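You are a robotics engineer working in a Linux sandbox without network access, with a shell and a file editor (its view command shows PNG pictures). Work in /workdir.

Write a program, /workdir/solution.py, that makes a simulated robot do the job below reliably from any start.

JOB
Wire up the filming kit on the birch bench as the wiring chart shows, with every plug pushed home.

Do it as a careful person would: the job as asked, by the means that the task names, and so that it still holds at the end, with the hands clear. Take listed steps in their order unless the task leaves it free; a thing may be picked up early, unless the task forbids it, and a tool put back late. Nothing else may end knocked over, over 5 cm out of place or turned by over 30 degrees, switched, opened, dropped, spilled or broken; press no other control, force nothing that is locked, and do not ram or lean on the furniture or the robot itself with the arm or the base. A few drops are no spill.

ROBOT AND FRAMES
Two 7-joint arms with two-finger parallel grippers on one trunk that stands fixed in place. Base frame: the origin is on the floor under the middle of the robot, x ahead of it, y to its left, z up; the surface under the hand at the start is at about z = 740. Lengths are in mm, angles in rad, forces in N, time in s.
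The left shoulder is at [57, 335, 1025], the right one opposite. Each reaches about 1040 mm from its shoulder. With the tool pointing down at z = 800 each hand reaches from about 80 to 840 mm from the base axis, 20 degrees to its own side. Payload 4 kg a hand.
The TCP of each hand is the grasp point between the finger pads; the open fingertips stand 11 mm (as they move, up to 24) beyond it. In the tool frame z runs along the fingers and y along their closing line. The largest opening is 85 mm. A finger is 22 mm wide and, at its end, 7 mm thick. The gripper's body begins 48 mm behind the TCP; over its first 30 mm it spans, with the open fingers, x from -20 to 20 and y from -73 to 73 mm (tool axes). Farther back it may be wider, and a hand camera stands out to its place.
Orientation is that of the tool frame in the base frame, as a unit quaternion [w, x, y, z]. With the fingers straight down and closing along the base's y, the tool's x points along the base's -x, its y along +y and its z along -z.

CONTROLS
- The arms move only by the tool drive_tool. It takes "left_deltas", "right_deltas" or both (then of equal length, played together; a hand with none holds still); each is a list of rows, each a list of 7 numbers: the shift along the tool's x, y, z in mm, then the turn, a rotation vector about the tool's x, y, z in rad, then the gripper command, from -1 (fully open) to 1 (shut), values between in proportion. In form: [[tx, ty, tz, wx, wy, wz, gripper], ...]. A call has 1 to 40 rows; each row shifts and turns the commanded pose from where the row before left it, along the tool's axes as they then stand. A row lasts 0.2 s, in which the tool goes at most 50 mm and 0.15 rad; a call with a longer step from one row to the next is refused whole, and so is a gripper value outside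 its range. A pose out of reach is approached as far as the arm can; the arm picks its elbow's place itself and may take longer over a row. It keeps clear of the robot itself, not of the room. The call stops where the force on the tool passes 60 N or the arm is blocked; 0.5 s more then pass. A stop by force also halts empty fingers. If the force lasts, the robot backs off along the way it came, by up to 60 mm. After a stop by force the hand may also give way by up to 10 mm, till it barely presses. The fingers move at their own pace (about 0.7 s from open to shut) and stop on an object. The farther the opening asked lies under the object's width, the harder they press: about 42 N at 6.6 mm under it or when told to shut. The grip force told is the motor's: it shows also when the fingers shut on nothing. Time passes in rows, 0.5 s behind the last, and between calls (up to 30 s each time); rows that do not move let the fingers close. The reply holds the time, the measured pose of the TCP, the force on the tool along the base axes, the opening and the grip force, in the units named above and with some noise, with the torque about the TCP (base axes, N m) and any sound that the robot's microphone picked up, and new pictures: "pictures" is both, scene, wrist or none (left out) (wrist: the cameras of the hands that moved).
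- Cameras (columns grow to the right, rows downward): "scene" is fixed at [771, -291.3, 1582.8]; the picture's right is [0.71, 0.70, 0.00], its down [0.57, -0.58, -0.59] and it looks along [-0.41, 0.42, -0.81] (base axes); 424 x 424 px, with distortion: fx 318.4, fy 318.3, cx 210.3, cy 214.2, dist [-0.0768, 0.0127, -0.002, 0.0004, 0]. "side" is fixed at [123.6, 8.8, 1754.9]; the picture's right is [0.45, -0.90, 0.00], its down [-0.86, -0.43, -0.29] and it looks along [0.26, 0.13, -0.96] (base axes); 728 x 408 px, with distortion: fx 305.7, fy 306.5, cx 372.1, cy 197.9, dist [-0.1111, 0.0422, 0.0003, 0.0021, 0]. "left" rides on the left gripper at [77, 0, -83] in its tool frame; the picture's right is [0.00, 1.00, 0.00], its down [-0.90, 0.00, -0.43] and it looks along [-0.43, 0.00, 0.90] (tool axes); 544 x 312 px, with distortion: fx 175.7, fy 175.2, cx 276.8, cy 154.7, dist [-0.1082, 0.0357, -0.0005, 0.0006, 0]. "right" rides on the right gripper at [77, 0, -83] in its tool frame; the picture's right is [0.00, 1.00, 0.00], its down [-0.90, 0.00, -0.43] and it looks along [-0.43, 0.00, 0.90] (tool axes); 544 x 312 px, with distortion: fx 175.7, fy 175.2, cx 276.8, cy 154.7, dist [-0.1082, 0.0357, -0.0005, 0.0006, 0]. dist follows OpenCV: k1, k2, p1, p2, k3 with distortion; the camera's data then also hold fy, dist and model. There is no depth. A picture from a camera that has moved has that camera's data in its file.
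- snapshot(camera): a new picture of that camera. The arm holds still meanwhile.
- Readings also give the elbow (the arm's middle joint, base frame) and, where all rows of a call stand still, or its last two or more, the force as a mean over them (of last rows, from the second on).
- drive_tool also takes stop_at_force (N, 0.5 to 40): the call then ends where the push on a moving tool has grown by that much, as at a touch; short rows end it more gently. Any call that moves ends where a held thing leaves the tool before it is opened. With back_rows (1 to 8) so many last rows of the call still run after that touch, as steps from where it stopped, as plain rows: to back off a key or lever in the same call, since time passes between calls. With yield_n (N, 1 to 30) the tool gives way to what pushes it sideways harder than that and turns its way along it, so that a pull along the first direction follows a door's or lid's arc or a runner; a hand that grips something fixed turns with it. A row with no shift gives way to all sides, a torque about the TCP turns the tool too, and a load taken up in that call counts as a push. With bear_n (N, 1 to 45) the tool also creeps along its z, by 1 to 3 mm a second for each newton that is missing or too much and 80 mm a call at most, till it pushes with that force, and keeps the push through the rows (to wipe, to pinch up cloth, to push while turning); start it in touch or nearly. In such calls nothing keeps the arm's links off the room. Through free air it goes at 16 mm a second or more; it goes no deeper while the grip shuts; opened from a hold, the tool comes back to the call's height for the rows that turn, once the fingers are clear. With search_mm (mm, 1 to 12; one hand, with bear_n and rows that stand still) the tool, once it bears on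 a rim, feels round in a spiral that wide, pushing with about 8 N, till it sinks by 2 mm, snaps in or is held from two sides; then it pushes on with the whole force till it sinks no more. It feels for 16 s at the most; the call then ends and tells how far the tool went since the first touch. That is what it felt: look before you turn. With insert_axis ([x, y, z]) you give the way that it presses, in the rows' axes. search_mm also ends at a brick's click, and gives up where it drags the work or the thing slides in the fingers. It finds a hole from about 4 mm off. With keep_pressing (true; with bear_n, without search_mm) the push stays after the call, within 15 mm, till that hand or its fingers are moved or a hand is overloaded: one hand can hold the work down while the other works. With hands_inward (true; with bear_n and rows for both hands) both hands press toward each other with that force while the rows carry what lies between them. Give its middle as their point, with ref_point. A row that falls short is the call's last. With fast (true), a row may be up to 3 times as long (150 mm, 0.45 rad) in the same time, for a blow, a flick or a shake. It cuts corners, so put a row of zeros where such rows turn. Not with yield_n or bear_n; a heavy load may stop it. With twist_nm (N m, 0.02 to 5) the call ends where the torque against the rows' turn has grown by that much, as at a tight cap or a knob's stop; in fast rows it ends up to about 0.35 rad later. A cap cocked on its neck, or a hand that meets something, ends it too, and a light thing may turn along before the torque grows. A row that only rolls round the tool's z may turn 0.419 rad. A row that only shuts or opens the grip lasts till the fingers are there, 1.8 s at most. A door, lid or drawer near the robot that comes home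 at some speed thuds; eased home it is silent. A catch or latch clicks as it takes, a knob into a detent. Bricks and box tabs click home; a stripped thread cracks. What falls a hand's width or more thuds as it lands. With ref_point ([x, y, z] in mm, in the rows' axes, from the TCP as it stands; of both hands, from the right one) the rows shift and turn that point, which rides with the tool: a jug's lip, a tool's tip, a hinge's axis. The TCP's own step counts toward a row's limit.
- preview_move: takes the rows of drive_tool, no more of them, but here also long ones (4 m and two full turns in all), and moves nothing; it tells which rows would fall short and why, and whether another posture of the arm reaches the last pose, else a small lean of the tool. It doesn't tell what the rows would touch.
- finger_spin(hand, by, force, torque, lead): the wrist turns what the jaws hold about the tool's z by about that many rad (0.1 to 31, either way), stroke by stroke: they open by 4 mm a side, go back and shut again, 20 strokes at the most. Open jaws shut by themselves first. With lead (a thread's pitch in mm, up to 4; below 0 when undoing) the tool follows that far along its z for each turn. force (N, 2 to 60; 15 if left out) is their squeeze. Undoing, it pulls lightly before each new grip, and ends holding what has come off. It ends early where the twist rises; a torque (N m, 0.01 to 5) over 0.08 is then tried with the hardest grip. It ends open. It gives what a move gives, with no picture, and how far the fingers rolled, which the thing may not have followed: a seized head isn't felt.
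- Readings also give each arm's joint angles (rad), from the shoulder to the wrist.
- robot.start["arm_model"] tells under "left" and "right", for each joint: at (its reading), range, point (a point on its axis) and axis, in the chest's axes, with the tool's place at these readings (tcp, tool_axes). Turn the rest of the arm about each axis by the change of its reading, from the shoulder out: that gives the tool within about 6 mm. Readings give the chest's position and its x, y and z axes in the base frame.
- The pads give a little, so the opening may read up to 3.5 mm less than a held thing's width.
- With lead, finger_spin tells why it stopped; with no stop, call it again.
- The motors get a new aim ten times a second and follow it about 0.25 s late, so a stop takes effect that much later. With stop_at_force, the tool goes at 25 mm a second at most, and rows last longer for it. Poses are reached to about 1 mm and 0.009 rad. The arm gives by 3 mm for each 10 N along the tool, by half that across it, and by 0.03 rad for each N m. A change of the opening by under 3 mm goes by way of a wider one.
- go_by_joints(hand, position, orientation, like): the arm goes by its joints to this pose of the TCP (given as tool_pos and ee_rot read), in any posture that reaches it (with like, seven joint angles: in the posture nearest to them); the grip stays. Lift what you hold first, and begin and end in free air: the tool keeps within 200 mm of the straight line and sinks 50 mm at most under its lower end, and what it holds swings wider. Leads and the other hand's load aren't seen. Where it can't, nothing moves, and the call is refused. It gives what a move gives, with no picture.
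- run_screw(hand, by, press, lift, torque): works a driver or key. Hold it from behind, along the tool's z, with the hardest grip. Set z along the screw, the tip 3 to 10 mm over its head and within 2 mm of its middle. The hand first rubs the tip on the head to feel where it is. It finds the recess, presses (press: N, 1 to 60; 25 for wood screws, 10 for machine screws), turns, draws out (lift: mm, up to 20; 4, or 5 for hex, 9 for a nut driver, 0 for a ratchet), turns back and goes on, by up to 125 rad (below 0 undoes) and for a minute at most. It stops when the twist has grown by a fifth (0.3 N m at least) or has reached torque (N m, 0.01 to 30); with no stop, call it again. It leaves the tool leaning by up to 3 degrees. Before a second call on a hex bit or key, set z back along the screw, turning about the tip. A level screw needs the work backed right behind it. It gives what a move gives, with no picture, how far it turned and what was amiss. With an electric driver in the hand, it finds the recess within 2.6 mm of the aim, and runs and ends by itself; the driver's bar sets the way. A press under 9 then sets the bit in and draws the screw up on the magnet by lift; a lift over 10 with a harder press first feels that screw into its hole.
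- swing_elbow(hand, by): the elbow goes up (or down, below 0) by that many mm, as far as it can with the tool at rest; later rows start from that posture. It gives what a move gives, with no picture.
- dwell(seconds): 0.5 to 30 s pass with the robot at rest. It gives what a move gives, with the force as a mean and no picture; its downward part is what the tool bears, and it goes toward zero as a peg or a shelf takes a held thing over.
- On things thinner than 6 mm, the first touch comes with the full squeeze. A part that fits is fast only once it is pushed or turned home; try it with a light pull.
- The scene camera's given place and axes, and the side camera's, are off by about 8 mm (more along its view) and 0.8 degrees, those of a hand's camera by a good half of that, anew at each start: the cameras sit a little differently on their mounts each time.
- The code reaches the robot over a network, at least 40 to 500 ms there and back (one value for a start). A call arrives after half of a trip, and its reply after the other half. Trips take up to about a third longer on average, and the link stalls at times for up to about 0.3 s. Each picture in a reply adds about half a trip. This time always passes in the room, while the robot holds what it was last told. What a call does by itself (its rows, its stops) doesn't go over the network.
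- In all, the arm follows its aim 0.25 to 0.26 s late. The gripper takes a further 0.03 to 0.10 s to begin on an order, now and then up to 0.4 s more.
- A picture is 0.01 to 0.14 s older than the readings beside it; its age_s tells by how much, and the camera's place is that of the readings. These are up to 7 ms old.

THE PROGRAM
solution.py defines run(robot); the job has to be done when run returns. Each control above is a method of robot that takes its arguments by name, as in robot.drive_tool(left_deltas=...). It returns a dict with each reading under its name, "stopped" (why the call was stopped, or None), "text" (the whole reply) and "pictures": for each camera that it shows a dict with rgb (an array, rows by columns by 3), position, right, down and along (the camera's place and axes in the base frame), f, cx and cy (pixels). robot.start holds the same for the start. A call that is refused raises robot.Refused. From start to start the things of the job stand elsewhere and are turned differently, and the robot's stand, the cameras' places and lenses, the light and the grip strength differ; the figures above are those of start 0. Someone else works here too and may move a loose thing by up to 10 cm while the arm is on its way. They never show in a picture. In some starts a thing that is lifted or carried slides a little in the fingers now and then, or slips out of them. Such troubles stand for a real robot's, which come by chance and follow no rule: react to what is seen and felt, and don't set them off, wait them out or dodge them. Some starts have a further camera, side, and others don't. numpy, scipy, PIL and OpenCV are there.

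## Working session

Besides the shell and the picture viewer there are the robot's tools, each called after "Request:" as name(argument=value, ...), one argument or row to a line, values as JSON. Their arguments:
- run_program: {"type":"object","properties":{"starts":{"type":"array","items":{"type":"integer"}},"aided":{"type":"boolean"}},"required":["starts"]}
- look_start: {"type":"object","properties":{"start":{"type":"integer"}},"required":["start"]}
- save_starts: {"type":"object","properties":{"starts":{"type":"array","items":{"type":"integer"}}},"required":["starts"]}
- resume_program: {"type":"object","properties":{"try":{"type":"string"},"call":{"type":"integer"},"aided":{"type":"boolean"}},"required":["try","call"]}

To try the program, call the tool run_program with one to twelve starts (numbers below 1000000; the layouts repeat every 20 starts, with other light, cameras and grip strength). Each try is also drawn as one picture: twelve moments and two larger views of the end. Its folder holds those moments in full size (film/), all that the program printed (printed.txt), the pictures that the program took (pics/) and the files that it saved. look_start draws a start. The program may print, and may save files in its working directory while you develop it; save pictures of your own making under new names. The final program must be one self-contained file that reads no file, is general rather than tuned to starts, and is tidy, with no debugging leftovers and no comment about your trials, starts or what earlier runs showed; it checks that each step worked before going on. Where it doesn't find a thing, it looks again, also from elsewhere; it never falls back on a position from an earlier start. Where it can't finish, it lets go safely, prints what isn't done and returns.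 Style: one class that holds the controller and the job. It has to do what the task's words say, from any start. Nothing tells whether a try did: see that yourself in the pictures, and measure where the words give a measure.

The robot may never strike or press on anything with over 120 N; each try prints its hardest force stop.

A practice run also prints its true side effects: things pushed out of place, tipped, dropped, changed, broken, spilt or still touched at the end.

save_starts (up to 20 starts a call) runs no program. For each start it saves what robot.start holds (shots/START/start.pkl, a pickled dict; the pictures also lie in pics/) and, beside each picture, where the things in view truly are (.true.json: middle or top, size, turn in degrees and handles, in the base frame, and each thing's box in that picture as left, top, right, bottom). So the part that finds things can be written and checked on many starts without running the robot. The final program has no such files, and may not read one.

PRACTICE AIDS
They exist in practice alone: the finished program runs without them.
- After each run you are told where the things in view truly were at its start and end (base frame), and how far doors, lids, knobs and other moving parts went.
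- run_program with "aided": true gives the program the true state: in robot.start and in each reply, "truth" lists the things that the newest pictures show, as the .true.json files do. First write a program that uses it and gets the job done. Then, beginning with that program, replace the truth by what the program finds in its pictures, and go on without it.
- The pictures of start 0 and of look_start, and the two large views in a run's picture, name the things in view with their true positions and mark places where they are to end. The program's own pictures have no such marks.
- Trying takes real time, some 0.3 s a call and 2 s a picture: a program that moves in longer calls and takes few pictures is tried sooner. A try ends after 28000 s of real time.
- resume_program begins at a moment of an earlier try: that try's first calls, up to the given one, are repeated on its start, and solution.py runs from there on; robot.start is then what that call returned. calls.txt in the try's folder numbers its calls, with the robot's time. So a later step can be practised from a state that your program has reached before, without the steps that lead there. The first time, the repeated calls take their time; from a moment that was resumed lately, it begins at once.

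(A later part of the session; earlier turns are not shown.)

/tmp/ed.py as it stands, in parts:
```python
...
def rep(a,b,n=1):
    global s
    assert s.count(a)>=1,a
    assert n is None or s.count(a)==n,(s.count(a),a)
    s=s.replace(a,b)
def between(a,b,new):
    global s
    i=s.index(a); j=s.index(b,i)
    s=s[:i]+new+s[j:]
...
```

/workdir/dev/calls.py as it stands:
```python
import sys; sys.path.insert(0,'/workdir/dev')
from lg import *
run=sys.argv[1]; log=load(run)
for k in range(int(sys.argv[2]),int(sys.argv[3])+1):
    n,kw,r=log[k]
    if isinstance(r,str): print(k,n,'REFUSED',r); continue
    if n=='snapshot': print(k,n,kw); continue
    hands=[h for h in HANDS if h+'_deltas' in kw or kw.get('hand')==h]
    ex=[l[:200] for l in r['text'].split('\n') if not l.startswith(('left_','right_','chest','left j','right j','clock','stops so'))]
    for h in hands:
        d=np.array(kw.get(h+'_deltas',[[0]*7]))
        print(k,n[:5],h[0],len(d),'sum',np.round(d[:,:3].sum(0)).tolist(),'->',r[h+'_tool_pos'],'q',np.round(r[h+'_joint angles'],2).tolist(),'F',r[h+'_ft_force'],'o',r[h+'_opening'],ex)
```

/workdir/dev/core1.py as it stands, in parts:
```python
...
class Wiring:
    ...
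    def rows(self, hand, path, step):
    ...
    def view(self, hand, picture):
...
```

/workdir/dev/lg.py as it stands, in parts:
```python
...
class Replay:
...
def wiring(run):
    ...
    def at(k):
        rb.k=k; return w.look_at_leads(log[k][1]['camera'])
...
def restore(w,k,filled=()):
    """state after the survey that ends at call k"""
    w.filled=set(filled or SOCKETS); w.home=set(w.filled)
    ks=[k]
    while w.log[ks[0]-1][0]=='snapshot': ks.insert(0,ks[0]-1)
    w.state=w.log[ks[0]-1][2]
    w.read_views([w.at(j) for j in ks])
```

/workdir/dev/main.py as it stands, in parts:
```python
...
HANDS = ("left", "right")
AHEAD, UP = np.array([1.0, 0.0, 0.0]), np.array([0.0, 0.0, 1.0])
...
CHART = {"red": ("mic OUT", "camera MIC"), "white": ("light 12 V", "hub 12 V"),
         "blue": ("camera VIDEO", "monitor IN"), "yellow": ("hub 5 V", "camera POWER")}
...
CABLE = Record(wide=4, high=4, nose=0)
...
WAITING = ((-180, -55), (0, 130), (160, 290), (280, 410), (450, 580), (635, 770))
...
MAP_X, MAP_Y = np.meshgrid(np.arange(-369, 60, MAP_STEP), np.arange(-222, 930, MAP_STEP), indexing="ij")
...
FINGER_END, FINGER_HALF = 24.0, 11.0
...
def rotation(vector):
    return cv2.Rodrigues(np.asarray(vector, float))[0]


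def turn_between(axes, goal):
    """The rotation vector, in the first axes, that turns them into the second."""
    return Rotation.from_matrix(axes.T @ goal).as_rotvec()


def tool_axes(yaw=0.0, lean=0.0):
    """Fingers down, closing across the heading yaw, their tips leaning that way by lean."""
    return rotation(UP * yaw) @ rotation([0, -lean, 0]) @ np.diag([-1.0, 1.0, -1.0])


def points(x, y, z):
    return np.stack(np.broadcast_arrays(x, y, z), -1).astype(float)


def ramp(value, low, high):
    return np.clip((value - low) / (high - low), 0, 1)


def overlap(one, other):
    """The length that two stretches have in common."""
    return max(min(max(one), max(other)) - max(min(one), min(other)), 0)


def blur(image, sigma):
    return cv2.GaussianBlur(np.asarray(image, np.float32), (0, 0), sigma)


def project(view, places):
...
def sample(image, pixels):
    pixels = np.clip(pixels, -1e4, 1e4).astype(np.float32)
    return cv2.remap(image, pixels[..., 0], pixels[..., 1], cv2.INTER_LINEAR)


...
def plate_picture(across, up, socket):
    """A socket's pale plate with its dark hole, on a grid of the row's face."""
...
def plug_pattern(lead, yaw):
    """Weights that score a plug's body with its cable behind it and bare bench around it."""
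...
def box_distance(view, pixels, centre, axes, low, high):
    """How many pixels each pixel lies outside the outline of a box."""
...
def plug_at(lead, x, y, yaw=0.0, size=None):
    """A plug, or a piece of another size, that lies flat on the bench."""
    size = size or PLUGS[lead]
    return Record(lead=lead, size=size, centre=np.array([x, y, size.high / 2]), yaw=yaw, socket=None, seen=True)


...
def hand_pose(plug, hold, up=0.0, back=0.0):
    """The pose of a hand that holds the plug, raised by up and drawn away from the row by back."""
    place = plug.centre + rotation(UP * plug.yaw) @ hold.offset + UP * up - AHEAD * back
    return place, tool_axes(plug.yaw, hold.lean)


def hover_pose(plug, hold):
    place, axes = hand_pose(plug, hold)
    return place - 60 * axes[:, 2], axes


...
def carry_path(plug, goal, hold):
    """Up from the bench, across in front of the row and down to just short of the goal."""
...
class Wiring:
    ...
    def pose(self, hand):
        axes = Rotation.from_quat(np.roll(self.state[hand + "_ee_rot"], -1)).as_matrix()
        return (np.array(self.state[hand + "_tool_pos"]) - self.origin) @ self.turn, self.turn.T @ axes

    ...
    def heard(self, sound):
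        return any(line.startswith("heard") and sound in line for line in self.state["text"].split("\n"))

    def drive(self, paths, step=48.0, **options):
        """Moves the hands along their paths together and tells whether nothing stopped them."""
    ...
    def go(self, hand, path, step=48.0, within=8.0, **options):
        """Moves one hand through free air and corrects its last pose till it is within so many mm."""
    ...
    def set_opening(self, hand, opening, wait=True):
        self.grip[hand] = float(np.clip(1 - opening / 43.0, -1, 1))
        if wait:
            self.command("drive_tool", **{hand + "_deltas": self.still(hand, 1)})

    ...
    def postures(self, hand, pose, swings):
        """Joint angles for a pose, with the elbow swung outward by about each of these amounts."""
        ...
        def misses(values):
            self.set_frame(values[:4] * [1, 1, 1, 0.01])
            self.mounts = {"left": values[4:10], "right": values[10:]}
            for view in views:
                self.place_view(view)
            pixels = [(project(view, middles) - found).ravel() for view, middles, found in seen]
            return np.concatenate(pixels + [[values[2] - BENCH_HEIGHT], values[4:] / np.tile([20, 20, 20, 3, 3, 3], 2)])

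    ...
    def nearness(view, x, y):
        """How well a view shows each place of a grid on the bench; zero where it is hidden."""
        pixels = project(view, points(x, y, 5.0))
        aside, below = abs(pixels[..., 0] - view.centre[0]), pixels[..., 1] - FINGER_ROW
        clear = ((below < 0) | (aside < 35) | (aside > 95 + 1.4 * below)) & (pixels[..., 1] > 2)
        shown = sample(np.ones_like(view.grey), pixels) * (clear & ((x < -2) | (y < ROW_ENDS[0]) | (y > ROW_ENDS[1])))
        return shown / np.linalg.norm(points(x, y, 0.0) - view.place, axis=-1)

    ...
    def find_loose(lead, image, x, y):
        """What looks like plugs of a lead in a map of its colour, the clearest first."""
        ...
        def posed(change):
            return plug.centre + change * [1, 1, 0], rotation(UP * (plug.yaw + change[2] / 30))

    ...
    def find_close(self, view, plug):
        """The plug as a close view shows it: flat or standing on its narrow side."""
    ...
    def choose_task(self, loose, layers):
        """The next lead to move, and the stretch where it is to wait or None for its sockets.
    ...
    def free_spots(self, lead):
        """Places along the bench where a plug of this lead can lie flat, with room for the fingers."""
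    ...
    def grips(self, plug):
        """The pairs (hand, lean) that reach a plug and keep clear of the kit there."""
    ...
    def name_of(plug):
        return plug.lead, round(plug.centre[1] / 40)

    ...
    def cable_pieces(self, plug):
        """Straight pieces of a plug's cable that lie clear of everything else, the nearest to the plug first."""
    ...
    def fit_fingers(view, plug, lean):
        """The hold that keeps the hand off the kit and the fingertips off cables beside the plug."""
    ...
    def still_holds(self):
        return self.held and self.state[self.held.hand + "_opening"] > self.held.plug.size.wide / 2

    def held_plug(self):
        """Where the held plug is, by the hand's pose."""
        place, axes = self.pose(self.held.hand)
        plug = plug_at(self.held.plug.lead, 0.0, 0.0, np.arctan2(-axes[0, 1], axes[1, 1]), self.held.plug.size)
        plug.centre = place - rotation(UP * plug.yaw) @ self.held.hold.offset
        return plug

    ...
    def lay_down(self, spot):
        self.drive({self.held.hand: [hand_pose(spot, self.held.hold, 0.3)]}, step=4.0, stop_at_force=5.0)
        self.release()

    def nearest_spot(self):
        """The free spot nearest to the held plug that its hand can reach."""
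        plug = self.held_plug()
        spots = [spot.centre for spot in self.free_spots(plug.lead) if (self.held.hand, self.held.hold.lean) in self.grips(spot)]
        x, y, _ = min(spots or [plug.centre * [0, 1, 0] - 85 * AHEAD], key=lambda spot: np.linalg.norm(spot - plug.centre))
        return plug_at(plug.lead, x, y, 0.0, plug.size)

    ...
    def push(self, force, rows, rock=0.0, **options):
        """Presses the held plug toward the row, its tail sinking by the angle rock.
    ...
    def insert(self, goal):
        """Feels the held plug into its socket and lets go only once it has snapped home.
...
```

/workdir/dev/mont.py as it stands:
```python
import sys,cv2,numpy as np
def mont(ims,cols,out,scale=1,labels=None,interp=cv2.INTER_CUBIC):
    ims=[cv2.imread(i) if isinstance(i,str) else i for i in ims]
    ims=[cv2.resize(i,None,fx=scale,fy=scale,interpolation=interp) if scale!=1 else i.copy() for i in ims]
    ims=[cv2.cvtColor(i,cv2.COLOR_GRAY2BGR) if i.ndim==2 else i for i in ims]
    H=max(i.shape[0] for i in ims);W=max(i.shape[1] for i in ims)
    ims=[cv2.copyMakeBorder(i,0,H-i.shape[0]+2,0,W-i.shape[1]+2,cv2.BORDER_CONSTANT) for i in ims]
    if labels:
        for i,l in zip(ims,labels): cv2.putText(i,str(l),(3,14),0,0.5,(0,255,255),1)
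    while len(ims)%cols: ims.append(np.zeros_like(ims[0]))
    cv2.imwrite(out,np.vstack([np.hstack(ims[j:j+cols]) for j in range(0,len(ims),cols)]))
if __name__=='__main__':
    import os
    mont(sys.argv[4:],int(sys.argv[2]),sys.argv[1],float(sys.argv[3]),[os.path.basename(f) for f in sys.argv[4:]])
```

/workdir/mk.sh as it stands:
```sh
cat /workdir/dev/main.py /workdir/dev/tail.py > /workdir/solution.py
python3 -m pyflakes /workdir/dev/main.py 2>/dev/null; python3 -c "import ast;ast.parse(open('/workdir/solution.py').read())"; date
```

View /workdir/runs/020_start53/film.png

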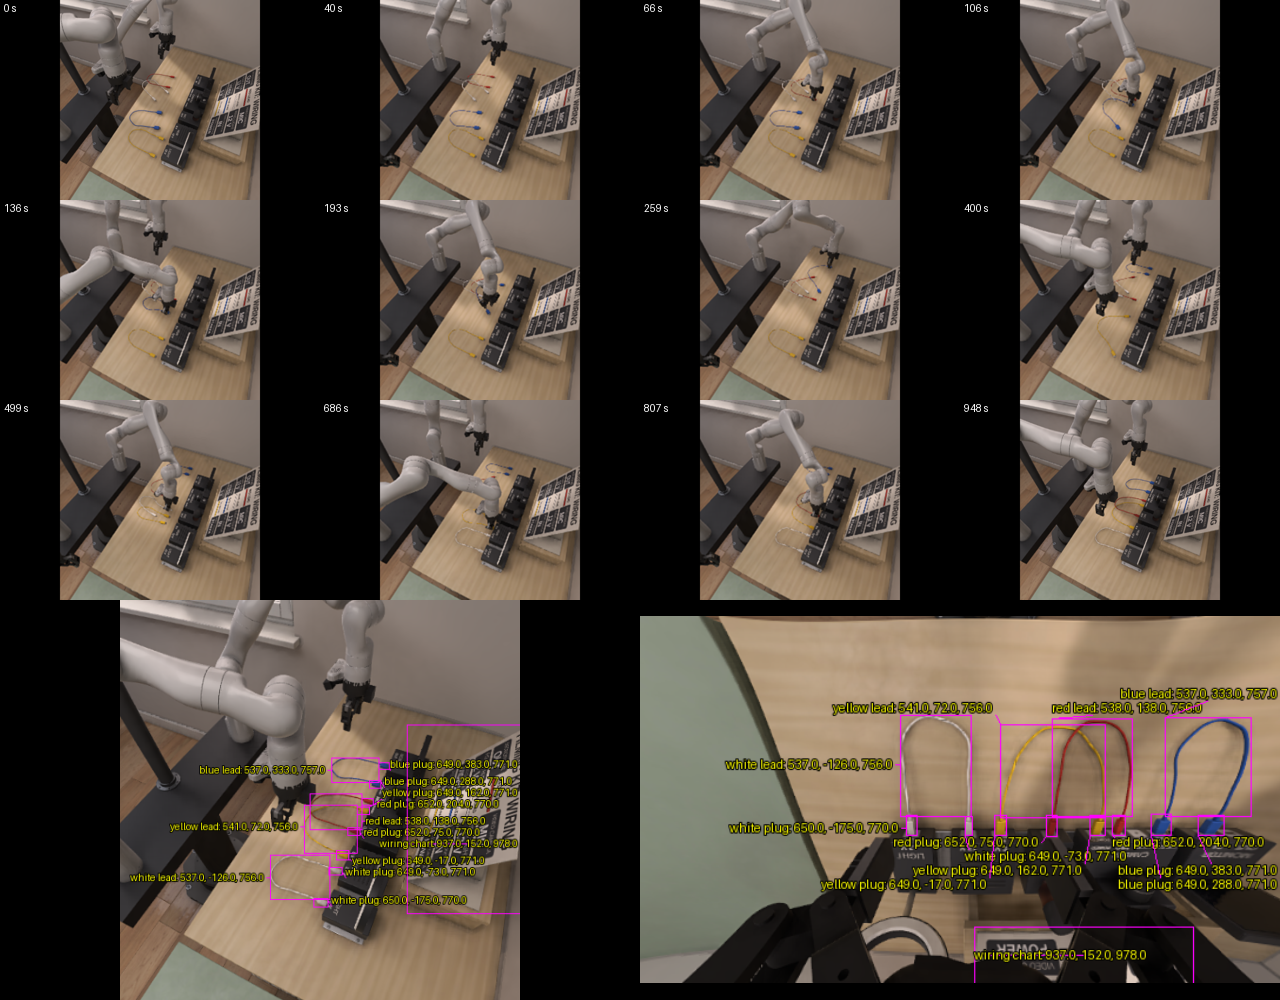

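```bash
cd /workdir; python dev/calls.py 020_start44 375 386 | sed 's/q \[[^]]*\]//' | cut -c1-300; python dev/calls.py 020_start44 502 505 | sed 's/q \[[^]]*\]//'| cut -c1-300; python dev/calls.py 020_start73 426 440 | sed 's/q \[[^]]*\]//'| cut -c1-250; grep -h "left the tool" runs/0*/log.txt | cut -c1-200; cat dev/ed.py
```

```text
375 drive l 1 sum [0.0, 0.0, 0.0] -> [427.5, 5.9, 766.0]  F [0.4, -0.9, -0.2] o 12.1 []
376 drive l 12 sum [-54.0, -79.0, -16.0] -> [472.1, -74.6, 790.7]  F [-0.4, -0.2, 0.4] o 12.1 []
377 drive l 2 sum [-5.0, 0.0, 1.0] -> [477.6, -74.6, 790.0]  F [-0.2, -0.6, 0.0] o 12.1 []
378 drive l 3 sum [0.0, 0.0, 0.0] -> [493.9, -63.3, 789.5]  F [-0.4, 0.2, -0.3] o 0.0 ['the left tool went since the first touch: [8.6, 11.6, 0.5]', 'stopped in row 3 (left hand): the held thing left the tool; the commanded pose is now the measured one']
379 drive l 6 sum [0.0, 0.0, 0.0] -> [501.1, -63.1, 789.6]  F [-19.4, 5.7, 7.0] o 0.0 []
380 drive l 6 sum [0.0, 0.0, 0.0] -> [499.3, -63.2, 788.2]  F [-21.6, 6.5, 6.6] o 0.0 []
381 drive l 6 sum [0.0, 0.0, 0.0] -> [497.0, -63.2, 786.4]  F [-22.6, 6.3, 7.1] o 0.0 []
382 drive l 6 sum [0.0, 0.0, 0.0] -> [495.0, -63.5, 784.4]  F [-21.2, 6.4, 6.4] o 0.0 []
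383 drive l 6 sum [0.0, 0.0, 0.0] -> [493.5, -63.4, 782.0]  F [-20.1, 6.0, 5.2] o 0.0 []
384 drive l 1 sum [0.0, 0.0, 0.0] -> [493.4, -63.4, 782.1]  F [0.3, 0.7, 0.0] o 29.8 []
385 drive l 4 sum [-27.0, 2.0, -45.0] -> [506.0, -62.5, 836.5]  F [-0.7, -0.8, 0.8] o 29.8 []
386 drive l 7 sum [75.0, 230.0, -187.0] -> [373.6, 165.4, 994.7]  F [0.3, -0.2, 0.0] o 85.1 []
386 drive r 7 sum [84.0, 207.0, -1.0] -> [377.7, -227.0, 998.2]  F [-0.2, -0.2, -0.2] o 85.0 []
502 drive l 1 sum [0.0, 0.0, 0.0] -> [426.0, -122.5, 766.8]  F [0.8, 0.6, 1.2] o 17.0 []
503 drive l 14 sum [-71.0, 131.0, -15.0] -> [436.1, -51.4, 860.0]  F [0.7, 2.3, -1.3] o 0.1 ['heard: thud', 'stopped in row 10 (left hand): the held thing left the tool; the commanded pose is now the measured one']
504 drive l 1 sum [0.0, 0.0, 0.0] -> [435.8, -53.6, 859.6]  F [-0.6, 0.4, 0.3] o 29.9 []
505 drive l 6 sum [33.0, 222.0, -140.0] -> [374.9, 164.9, 997.9]  F [0.0, -0.1, -1.0] o 85.4 []
505 drive r 6 sum [83.0, 206.0, 3.0] -> [377.6, -224.8, 996.2]  F [0.2, -0.4, 0.9] o 85.1 []
426 drive l 1 sum [0.0, 0.0, 0.0] -> [576.3, 321.3, 766.1]  F [1.3, 0.0, 0.9] o 12.2 []
427 drive l 14 sum [3.0, -110.0, -25.0] -> [620.9, 202.0, 789.4]  F [0.1, -1.3, 0.2] o 12.2 []
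428 drive l 2 sum [-5.0, 2.0, 0.0] -> [627.3, 204.8, 790.6]  F [0.4, -1.1, -0.2] o 12.2 []
429 drive l 1 sum [1.0, -1.0, 0.0] -> [627.3, 204.0, 790.3]  F [0.1, 0.3, 0.9] o 12.2 []
430 drive l 1 sum [1.0, -0.0, 0.0] -> [625.8, 203.9, 789.3]  F [-0.2, -0.2, -0.4] o 12.2 []
431 drive l 1 sum [-1.0, -0.0, -1.0] -> [626.8, 204.0, 790.7]  F [-0.9, 0.2, -0.1] o 12.2 []
432 drive l 3 sum [0.0, 0.0, 0.0] -> [637.7, 204.8, 788.5]  F [0.3, -1.0, -1.0] o 12.2 ['the left tool went since the first touch: [8.3, 0.8, -2.0]', 'stopped in row 3 (left hand): it sank and bears again, or is held from two sides; the commanded pos
433 drive l 6 sum [0.0, 0.0, 0.0] -> [638.2, 204.7, 789.0]  F [-20.2, 3.0, 9.4] o 12.2 []
434 drive l 6 sum [0.0, 0.0, 0.0] -> [636.6, 204.8, 785.8]  F [-22.7, 1.5, 10.3] o 12.2 []
435 drive l 6 sum [0.0, 0.0, 0.0] -> [635.3, 204.8, 783.0]  F [-22.4, 2.3, 8.9] o 12.2 []
436 drive l 6 sum [0.0, 0.0, 0.0] -> [633.8, 204.6, 779.6]  F [-22.5, 1.7, 8.8] o 12.2 []
437 drive l 6 sum [0.0, 0.0, 0.0] -> [633.0, 204.7, 776.4]  F [-23.7, 1.1, 9.1] o 12.2 []
438 drive l 9 sum [24.0, 50.0, -18.0] -> [611.6, 253.4, 790.3]  F [0.4, 0.7, 0.7] o 12.2 []
439 drive l 7 sum [16.0, 1.0, 22.0] -> [603.7, 254.6, 774.5]  F [-0.6, 0.7, 1.1] o 12.2 ["stopped in row 7 (left hand): the force on the tool changed by as much as was asked; the commanded pose now lies on the row's line, as far along as the tool got
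440 drive l 1 sum [0.0, 0.0, 0.0] -> [603.3, 255.7, 774.3]  F [-0.4, -0.4, 0.2] o 22.8 []
[474 942s]     drive_tool {} ['stopped in row 10 (left hand): the held thing left the tool; the commanded pose is now the measured one']
[459 935s]     drive_tool {} ['stopped in row 1 (right hand): the held thing left the tool; the commanded pose is now the measured one']
[161 341s]     drive_tool {} ['stopped in row 1 (right hand): the held thing left the tool; the commanded pose is now the measured one']
[262 560s]     drive_tool {} ['heard: thud', 'stopped in row 11 (right hand): the held thing left the tool; the commanded pose is now the measured one']
[465 930s]     drive_tool {} ['heard: thud', 'stopped in row 11 (left hand): the held thing left the tool; the commanded pose is now the measured one']
[540 1101s]     drive_tool {} ['stopped in row 2 (left hand): the held thing left the tool; the commanded pose is now the measured one']
[378 638s]     drive_tool {'bear_n': 18.0} ['the left tool went since the first touch: [8.6, 11.6, 0.5]', 'stopped in row 3 (left hand): the held thing left the tool; the commanded pose is now the mea
[503 843s]     drive_tool {} ['heard: thud', 'stopped in row 10 (left hand): the held thing left the tool; the commanded pose is now the measured one']
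s=open('/workdir/dev/main.py').read()
def rep(a,b,n=1):
    global s
    assert s.count(a)>=1,a
    assert n is None or s.count(a)==n,(s.count(a),a)
    s=s.replace(a,b)
def between(a,b,new):
    global s
    i=s.index(a); j=s.index(b,i)
    s=s[:i]+new+s[j:]
exec(open('/tmp/edits.py').read())
open('/workdir/dev/main.py','w').write(s)
```

```bash
cd /workdir; cp dev/main.py dev/main_v3.py; cat > /tmp/edits.py <<'EOF'
rep('''        self.state = getattr(self.robot, control)(**arguments)
        if self.heard("pop"):
            self.home.clear()
''','''        """Calls a control, and notices a plug that pops out of its socket or slips out of the fingers."""
        self.state = getattr(self.robot, control)(**arguments)
        if self.heard("pop"):
            self.home.clear()
        if self.held and self.state[self.held.hand + "_opening"] < self.held.plug.size.wide / 2:
            lead, self.held = self.held.plug.lead, None
            raise RuntimeError(f"the {lead} lead slipped out of the fingers")
''')
between('    def still_holds(self):','    def held_plug(self):','')
rep('''        if not self.still_holds():
            raise RuntimeError(f"the {plug.lead} plug slipped out of the fingers")
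''','')
rep('''        snapped, gap = self.push(18.0, 3, search_mm=4.0)
''','''        self.filled.add(goal.socket)
        snapped, gap = self.push(18.0, 3, search_mm=4.0)
''')
rep('''            raise RuntimeError(f"the {goal.lead} plug did not snap into {goal.socket}")
        self.filled.add(goal.socket)
''','''            self.filled.remove(goal.socket)
            raise RuntimeError(f"the {goal.lead} plug did not snap into {goal.socket}")
''')
between('    def recover(self):','    # ---- The job','''    def put_back(self):
        """Draws the held plug away from the row and lays it down on the nearest free spot."""
        hand, hold, plug = self.held.hand, self.held.hold, self.held_plug()
        if plug.centre[0] > -45 and plug.centre[2] > 20:
            self.drive({hand: [hand_pose(plug, hold, 0, 25)]}, step=6.0)
            plug = self.held_plug()
        spot, rise = self.nearest_spot(), max(55 - plug.centre[2], 0)
        self.drive({hand: [hand_pose(plug, hold, rise), hand_pose(spot, hold, 50), hand_pose(spot, hold, 25)]}, step=20.0)
        self.lay_down(spot)

    def recover(self):
        """Puts back what is still held and lifts low hands clear."""
        with suppress(*self.failures):
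            if self.held:
                self.put_back()
        self.held = self.task = None
        for hand in HANDS:
            place, axes = self.pose(hand)
            with suppress(*self.failures):
                if self.grip[hand] > 0.9:
                    self.set_opening(hand, 30)
                if place[2] < 90:
                    self.drive({hand: [(place + UP * (95 - place[2]), axes)]}, step=15.0)

''')
rep('''        failures = (RuntimeError, self.robot.Refused)
''','')
rep('except failures as','except self.failures as')
rep('''                with suppress(*failures):
                    self.recover()
''','''                self.recover()
''')
rep('''        self.state = robot.start
''','''        self.failures = (RuntimeError, robot.Refused)
        self.state = robot.start
''')
EOF
python dev/ed.py; grep -n "still_holds" dev/main.py dev/tail.py; grep -h " take None" runs/0*/log.txt | grep -i "opening=22" | awk '{print $6}' | sort | uniq -c | head -20; grep -c "" dev/main.py; awk '{ if (length($0)>130) print FILENAME": "FNR": "length($0) }' dev/main.py
```

```text
      1 2.0
      2 2.5
      1 2.6
      4 2.7
      4 2.8
      1 2.9
      6 3.0
      6 3.1
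      2 3.2
      6 3.3
      2 3.4
      4 3.5
      4 3.6
      1 3.8
      1 3.9
      1 5.3
      1 5.6
      1 5.7
      2 5.8
      1 5.9
1137
dev/main.py: 580: 131
dev/main.py: 600: 139
dev/main.py: 736: 134
dev/main.py: 837: 135
```

```bash
cd /workdir; cat > /tmp/edits.py <<'EOF'
rep('''< self.held.plug.size.wide / 2:
            lead, self.held''','''< min(self.held.plug.size.wide, self.held.plug.size.high) - 3:
            lead, self.held''')
EOF
python dev/ed.py; awk '{ if (length($0)>120) print FNR": "$0 }' dev/main.py; python -m pyflakes dev/main.py 2>&1 | head
```

```text
287:         if self.held and self.state[self.held.hand + "_opening"] < min(self.held.plug.size.wide, self.held.plug.size.high) - 3:
300:                 rows[hand].append([*((goal - place) @ axes).tolist(), *turn_between(axes, goal_axes).tolist(), self.grip[hand]])
463:         pattern = blur(plate_picture(along, up, socket), 0.8 * np.linalg.norm(middle - view.place) / view.focal[0] / step)
470:         across, down = (0.5 * (a - c) / (a - 2 * b + c - 1e-9) for a, b, c in (scores[j, i - 1:i + 2], scores[j - 1:j + 2, i]))
511:             self.drive({hand: [(np.array([x, y * side, z], float), tool_axes(0.0, 0.35))] for hand, side in zip(HANDS, (1, -1))})
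536:             bench = sample(rgb, project(view, points(*np.mgrid[-280:-30:6.0, -200:200:6.0], 0.0) + [0, view.place[1], 0]))
552:                    "blue": ramp(b - r, 0.3, 0.85) * ramp(level, 0.1, 0.2) * ramp(tint[..., 0], 0.95, 0.75) * (1 - white),
580:         scores = np.array([cv2.filter2D(image[part], -1, plug_pattern(lead, yaw), borderType=cv2.BORDER_CONSTANT) for yaw in yaws])
600:             self.maps[lead] = np.max([sample(view.cables[lead], at) * (share > 0.97) for view, at, share in zip(views, pixels, shares)], 0)
606:                      for plug in self.find_loose(lead, sample(view.colours[lead], at) * (free & (share > 0.85)), MAP_X, MAP_Y)]
660:                 ramp(box_distance(view, pixels[used], *posed(values), -half, half), soft, -soft) - colour[used], values / 20],
673:             near = [other for other in self.find_loose(plug.lead, image, x, y) if np.linalg.norm(other.centre - plug.centre) < 15]
707:         cables = {lead: cv2.dilate(cv2.medianBlur(image, 3), np.ones((7, 7))) > 0.4 for lead, image in self.maps.items()}
730:         cable = {lead: np.r_[MAP_Y[(cv2.blur(self.maps[lead], (3, 3)) > 0.4) & (MAP_X > -230)], ends[lead]] for lead in loose}
736:             return 25.0 * any(low < y < high for y in ends[lead]) + min(((cable[lead] > low) & (cable[lead] < high)).sum() / 300, 1.5)
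750:                     cost = len(outside) + abs(way[1] - way[0]) / 150 + (sum(overlap(way, zone) for zone in done) / 130) ** 2
821:             path = [hover_pose(plug, hold), hand_pose(plug, hold)] + ([] if plug.socket else carry_path(plug, goal, hold))
831:                     starts += [(each, each, station) for each in self.postures(hand, station, (1.5, 1.1, 0.6, 0.0, -0.6, -1.1))]
837:         crowded = cv2.dilate(cv2.medianBlur(np.max([self.maps[lead] for lead in CHART if lead != plug.lead], 0), 3), np.ones((25, 25)))
861:             tips = np.concatenate([points(along + 8 * lean - back, side * (out + plug.size.wide / 2), up - plug.size.high / 2)
862:                                    for side, up in product((1, -1), (2.0, 9.0))]) @ rotation(UP * plug.yaw).T + plug.centre
887:             self.go(hand, [hand_pose(landing, hold, 40), hand_pose(landing, hold, 15)], step=5.0, within=0.7, stop_at_force=8.0)
935:         spots = [spot.centre for spot in self.free_spots(plug.lead) if (self.held.hand, self.held.hold.lean) in self.grips(spot)]
936:         x, y, _ = min(spots or [plug.centre * [0, 1, 0] - 85 * AHEAD], key=lambda spot: np.linalg.norm(spot - plug.centre))
947:             path = [hand_pose(plug, hold, 40), hand_pose(spot, hold, 40), (low + UP * 30, roll @ axes), (low, roll @ axes)]
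967:         self.command("drive_tool", **{hand + "_deltas": deltas}, bear_n=force, insert_axis=(AHEAD @ axes).tolist(), **options)
1008:             goal = plug_at(plug.lead, np.clip(x, -280, -75), np.clip(y, WAITING[0][0], WAITING[-1][1]), piece.yaw / 2, CABLE)
1051:         stuck = [plug for plug in waiting if not plug.seen or self.misses[self.name_of(plug)] > 1 or not self.grips(plug)]
1082:         self.drive({hand: [hand_pose(plug, hold, rise), hand_pose(spot, hold, 50), hand_pose(spot, hold, 25)]}, step=20.0)
python3.13: No module named pyflakes
```

```bash
cd /workdir; cat > /tmp/edits.py <<'EOF'
rep('< min(self.held.plug.size.wide, self.held.plug.size.high) - 3:','< self.held.opening / 2:')
rep('''        self.held = Record(hand=hand, plug=plug, hold=hold)
''','''        self.held = Record(hand=hand, plug=plug, hold=hold, opening=self.state[hand + "_opening"])
''')
rep('''                rows[hand].append([*((goal - place) @ axes).tolist(), *turn_between(axes, goal_axes).tolist(), self.grip[hand]])
''','''                rows[hand].append(np.r_[(goal - place) @ axes, turn_between(axes, goal_axes), self.grip[hand]].tolist())
''')
rep('''        pattern = blur(plate_picture(along, up, socket), 0.8 * np.linalg.norm(middle - view.place) / view.focal[0] / step)
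''','''        pixel_size = np.linalg.norm(middle - view.place) / view.focal[0]
        pattern = blur(plate_picture(along, up, socket), 0.8 * pixel_size / step)
''')
rep('''        across, down = (0.5 * (a - c) / (a - 2 * b + c - 1e-9) for a, b, c in (scores[j, i - 1:i + 2], scores[j - 1:j + 2, i]))
''','''        across, down = (0.5 * (a - c) / (a - 2 * b + c - 1e-9)
                        for a, b, c in (scores[j, i - 1:i + 2], scores[j - 1:j + 2, i]))
''')
rep('''            self.drive({hand: [(np.array([x, y * side, z], float), tool_axes(0.0, 0.35))] for hand, side in zip(HANDS, (1, -1))})
''','''            self.drive({hand: [(points(x, y * side, z), tool_axes(0.0, 0.35))] for hand, side in SIDES.items()})
''')
rep('''        for hand, side in zip(HANDS, (1, -1)):
''','''        for hand, side in SIDES.items():
''')
rep('''for hand, side in zip(HANDS, (1, -1))
''','''for hand, side in SIDES.items()
''')
rep('''np.multiply(swings, 1 if hand == "left" else -1)''','''np.multiply(swings, SIDES[hand])''')
rep('''HANDS = ("left", "right")
''','''HANDS = ("left", "right")
SIDES = {"left": 1, "right": -1}
''')
rep('''            bench = sample(rgb, project(view, points(*np.mgrid[-280:-30:6.0, -200:200:6.0], 0.0) + [0, view.place[1], 0]))
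''','''            x, y = np.mgrid[-280:-30:6.0, -200:200:6.0]
            bench = sample(rgb, project(view, points(x, y + view.place[1], 0.0)))
''')
rep('''        colours = {"red": ramp(r - np.maximum(g, b) - 0.5 * np.maximum(g - b, 0), 0.12, 0.7), "white": white,
                   "blue": ramp(b - r, 0.3, 0.85) * ramp(level, 0.1, 0.2) * ramp(tint[..., 0], 0.95, 0.75) * (1 - white),
                   "yellow": ramp(np.minimum(r, g) - b, 0.15, 0.6)}
''','''        colours = {
            "red": ramp(r - np.maximum(g, b) - 0.5 * np.maximum(g - b, 0), 0.12, 0.7),
            "white": white,
            "blue": ramp(b - r, 0.3, 0.85) * ramp(level, 0.1, 0.2) * ramp(tint[..., 0], 0.95, 0.75) * (1 - white),
            "yellow": ramp(np.minimum(r, g) - b, 0.15, 0.6)}
''')
rep('''        cables = {"red": ramp(r - g - 0.5 * np.maximum(g - b, 0), 0.08, 0.26) * ramp(level, 0.15, 0.25), "white": white,
                  "blue": ramp(b - r, 0.14, 0.32) * ramp(r, -0.08, -0.22) * ramp(level, 0.15, 0.25) * (1 - white),
                  "yellow": ramp(g - b - np.maximum(r - g, 0), 0.08, 0.26) * ramp(level, 0.25, 0.35)}
''','''        cables = {
            "red": ramp(r - g - 0.5 * np.maximum(g - b, 0), 0.08, 0.26) * ramp(level, 0.15, 0.25),
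            "white": white,
            "blue": ramp(b - r, 0.14, 0.32) * ramp(r, -0.08, -0.22) * ramp(level, 0.15, 0.25) * (1 - white),
            "yellow": ramp(g - b - np.maximum(r - g, 0), 0.08, 0.26) * ramp(level, 0.25, 0.35)}
''')
rep('''        scores = np.array([cv2.filter2D(image[part], -1, plug_pattern(lead, yaw), borderType=cv2.BORDER_CONSTANT) for yaw in yaws])
''','''        scores = np.array([cv2.filter2D(image[part], -1, plug_pattern(lead, yaw), borderType=cv2.BORDER_CONSTANT)
                           for yaw in yaws])
''')
rep('''        shares = nearness / (nearness.max(0) + 1e-9)
''','''        sights = list(zip(views, pixels, nearness / (nearness.max(0) + 1e-9)))
''')
rep('''for view, at, share in zip(views, pixels, shares)], 0)''','''for view, at, share in sights], 0)''')
rep('''            loose = [plug for view, at, share in zip(views, pixels, shares) if len(plugs) < 2
                     for plug in self.find_loose(lead, sample(view.colours[lead], at) * (free & (share > 0.85)), MAP_X, MAP_Y)]
''','''            images = [sample(view.colours[lead], at) * (free & (share > 0.85)) for view, at, share in sights]
            loose = [plug for image in images if len(plugs) < 2 for plug in self.find_loose(lead, image, MAP_X, MAP_Y)]
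''')
rep('''            fit = least_squares(lambda values: np.r_[
                ramp(box_distance(view, pixels[used], *posed(values), -half, half), soft, -soft) - colour[used], values / 20],
                change, loss="soft_l1", f_scale=0.3, diff_step=1e-3)
''','''            fit = least_squares(misses, change, args=(used, soft), loss="soft_l1", f_scale=0.3, diff_step=1e-3)
''')
rep('''        change = np.zeros(3)
        for soft in (3.0, 1.5):
''','''        def misses(change, used, soft):
            inside = ramp(box_distance(view, pixels[used], *posed(change), -half, half), soft, -soft)
            return np.r_[inside - colour[used], change / 20]

        change = np.zeros(3)
        for soft in (3.0, 1.5):
''')
rep('''            near = [other for other in self.find_loose(plug.lead, image, x, y) if np.linalg.norm(other.centre - plug.centre) < 15]
''','''            near = [other for other in self.find_loose(plug.lead, image, x, y) if distance(other, plug) < 15]
''')
rep('''def covers(plug, places):''','''def distance(plug, other):
    return np.linalg.norm(plug.centre - other.centre)


def covers(plug, places):''')
rep('''        cables = {lead: cv2.dilate(cv2.medianBlur(image, 3), np.ones((7, 7))) > 0.4 for lead, image in self.maps.items()}
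''','''        cables = {lead: cv2.dilate(cv2.medianBlur(self.maps[lead], 3), np.ones((7, 7))) > 0.4 for lead in loose}
''')
rep('''        cable = {lead: np.r_[MAP_Y[(cv2.blur(self.maps[lead], (3, 3)) > 0.4) & (MAP_X > -230)], ends[lead]] for lead in loose}
''','''        cable = {lead: np.r_[MAP_Y[(cv2.blur(self.maps[lead], (3, 3)) > 0.4) & (MAP_X > -230)], ends[lead]]
                 for lead in loose}
''')
rep('''            return 25.0 * any(low < y < high for y in ends[lead]) + min(((cable[lead] > low) & (cable[lead] < high)).sum() / 300, 1.5)
''','''            inside = ((cable[lead] > low) & (cable[lead] < high)).sum()
            return 25.0 * any(low < y < high for y in ends[lead]) + min(inside / 300, 1.5)
''')
rep('''                    cost = len(outside) + abs(way[1] - way[0]) / 150 + (sum(overlap(way, zone) for zone in done) / 130) ** 2
''','''                    cost = len(outside) + abs(way[1] - way[0]) / 150
                    cost += (sum(overlap(way, zone) for zone in done) / 130) ** 2
''')
rep('''            path = [hover_pose(plug, hold), hand_pose(plug, hold)] + ([] if plug.socket else carry_path(plug, goal, hold))
            path += [hand_pose(goal, hold), hover_pose(goal, hold)]
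''','''            path = [hover_pose(plug, hold), hand_pose(plug, hold)]
            path += [] if plug.socket else carry_path(plug, goal, hold)
            path += [hand_pose(goal, hold), hover_pose(goal, hold)]
''')
rep('''self.postures(hand, station, (1.5, 1.1, 0.6, 0.0, -0.6, -1.1))]''','''self.postures(hand, station, ELBOW_SWINGS)]''')
rep('''LEANS = (0.0, 0.15, 0.3, 0.45)
''','''LEANS = (0.0, 0.15, 0.3, 0.45)
ELBOW_SWINGS = (1.5, 1.1, 0.6, 0.0, -0.6, -1.1)
''')
rep('''        crowded = cv2.dilate(cv2.medianBlur(np.max([self.maps[lead] for lead in CHART if lead != plug.lead], 0), 3), np.ones((25, 25)))
''','''        others = np.max([self.maps[lead] for lead in CHART if lead != plug.lead], 0)
        crowded = cv2.dilate(cv2.medianBlur(others, 3), np.ones((25, 25)))
''')
rep('''            along, out = np.mgrid[-FINGER_HALF - 2:FINGER_HALF + 2.1, 2.5:room + 10.1]
            tips = np.concatenate([points(along + 8 * lean - back, side * (out + plug.size.wide / 2), up - plug.size.high / 2)
                                   for side, up in product((1, -1), (2.0, 9.0))]) @ rotation(UP * plug.yaw).T + plug.centre
''','''            along, out = np.mgrid[-FINGER_HALF - 2:FINGER_HALF + 2.1, 2.5:room + 10.1]
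            tips = [points(along + 8 * lean - back, side * (out + plug.size.wide / 2), up - plug.size.high / 2)
                    for side, up in product((1, -1), (2.0, 9.0))]
            tips = plug.centre + np.concatenate(tips) @ rotation(UP * plug.yaw).T
''')
rep('''            self.go(hand, [hand_pose(landing, hold, 40), hand_pose(landing, hold, 15)], step=5.0, within=0.7, stop_at_force=8.0)
''','''            self.go(hand, [hand_pose(landing, hold, up) for up in (40, 15)], step=5.0, within=0.7, stop_at_force=8.0)
''')
rep('''        plug = self.held_plug()
        spots = [spot.centre for spot in self.free_spots(plug.lead) if (self.held.hand, self.held.hold.lean) in self.grips(spot)]
        x, y, _ = min(spots or [plug.centre * [0, 1, 0] - 85 * AHEAD], key=lambda spot: np.linalg.norm(spot - plug.centre))
        return plug_at(plug.lead, x, y, 0.0, plug.size)
''','''        plug, grip = self.held_plug(), (self.held.hand, self.held.hold.lean)
        spots = [spot for spot in self.free_spots(plug.lead) if grip in self.grips(spot)]
        spot = min(spots, key=lambda spot: distance(spot, plug), default=plug_at(plug.lead, -85.0, plug.centre[1]))
        return plug_at(plug.lead, *spot.centre[:2], 0.0, plug.size)
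''')
rep('''            roll = rotation(AHEAD * 0.8 * side * (-1) ** self.tips[plug.lead])
            low = spot.centre + UP * 4 + roll @ (place - spot.centre)
            path = [hand_pose(plug, hold, 40), hand_pose(spot, hold, 40), (low + UP * 30, roll @ axes), (low, roll @ axes)]
''','''            roll = rotation(AHEAD * 0.8 * side * (-1) ** self.tips[plug.lead])
            low, rolled = spot.centre + UP * 4 + roll @ (place - spot.centre), roll @ axes
            path = [hand_pose(plug, hold, 40), hand_pose(spot, hold, 40), (low + UP * 30, rolled), (low, rolled)]
''')
rep('''[(low - 25 * roll @ axes[:, 2], roll @ axes), (place''','''[(low - 25 * rolled[:, 2], rolled), (place''')
rep('''        if rock:
            options["ref_point"]''','''        options.update(bear_n=force, insert_axis=(AHEAD @ axes).tolist())
        if rock:
            options["ref_point"]''')
rep('''**{hand + "_deltas": deltas}, bear_n=force, insert_axis=(AHEAD @ axes).tolist(), **options)''','''**{hand + "_deltas": deltas}, **options)''')
rep('''            x, y, _ = piece.centre + 45 * onward / np.linalg.norm(onward) - 30 * AHEAD
            goal = plug_at(plug.lead, np.clip(x, -280, -75), np.clip(y, WAITING[0][0], WAITING[-1][1]), piece.yaw / 2, CABLE)
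''','''            place = piece.centre + 45 * onward / np.linalg.norm(onward) - 30 * AHEAD
            x, y = np.clip(place[:2], [-280, WAITING[0][0]], [-75, WAITING[-1][1]])
            goal = plug_at(plug.lead, x, y, piece.yaw / 2, CABLE)
''')
rep('''        stuck = [plug for plug in waiting if not plug.seen or self.misses[self.name_of(plug)] > 1 or not self.grips(plug)]
''','''        stuck = [plug for plug in waiting
                 if not plug.seen or self.misses[self.name_of(plug)] > 1 or not self.grips(plug)]
''')
rep('''        self.drive({hand: [hand_pose(plug, hold, rise), hand_pose(spot, hold, 50), hand_pose(spot, hold, 25)]}, step=20.0)
''','''        path = [hand_pose(plug, hold, rise), hand_pose(spot, hold, 50), hand_pose(spot, hold, 25)]
        self.drive({hand: path}, step=20.0)
''')
EOF
python dev/ed.py; awk '{ if (length($0)>120) print FNR": "$0 }' dev/main.py; python - <<'EOF'
import ast,re
src=open('/workdir/dev/main.py').read()
t=ast.parse(src)
names=set()
for n in ast.walk(t):
    if isinstance(n,(ast.FunctionDef,ast.ClassDef)): names.add(n.name)
for n in t.body:
    if isinstance(n,ast.Assign):
        for x in ast.walk(n.targets[0]):
            if isinstance(x,ast.Name): names.add(x.id)
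    if isinstance(n,(ast.Import,ast.ImportFrom)):
        for a in n.names: names.add(a.asname or a.name)
for nm in sorted(names):
    if len(re.findall(r'\b'+nm+r'\b',src))<2: print('unused',nm)
EOF
python - <<'EOF'
import sys; sys.path.insert(0,'/workdir/dev')
import importlib, numpy as np
import lg, main_v3
from lg import *
# old and new code must read the same pictures alike
for run in ('020_start53','020_start44'):
    out=[]
    for mod in (main_v3, sys.modules['main']):
        lg.Wiring=mod.Wiring
        w=lg.wiring(run)
        lg.restore(w,w.ks[9]); w.filled=set()
        o=[np.round(w.frame,3)]+[np.r_[p.centre,p.yaw] for ps in w.plugs.values() for p in ps]
        k=[k for k in w.ks[10:] if w.log[k-1][0]!='snapshot' and w.log[k+1][0]!='snapshot']
        for kk in k[:4]:
            v=w.at(kk)
            for ps in w.plugs.values():
                for p in ps:
                    try:
                        f=w.find_close(v,p); h=w.fit_fingers(v,f,0.15); o.append(np.r_[f.centre,f.yaw,h.offset,h.opening])
                    except RuntimeError as e: pass
        o.append(np.array([len(list(w.cable_pieces(w.plugs['red'][0])))]))
        out.append((np.concatenate(o), w.choose_task(list(CHART),{})))
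    print(run,len(out[0][0]),abs(out[0][0]-out[1][0]).max(),out[0][1],out[1][1])
EOF
```

```text
unused __init__
020_start53 221 0.0 ('blue', (635, 770)) ('blue', (635, 770))
020_start44 181 0.0 ('yellow', (0, 130)) ('yellow', (0, 130))
```

```bash
cd /workdir; sh mk.sh; python -c "import ast;ast.parse(open('solution.py').read())"
```

```text
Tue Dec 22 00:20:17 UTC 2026
```

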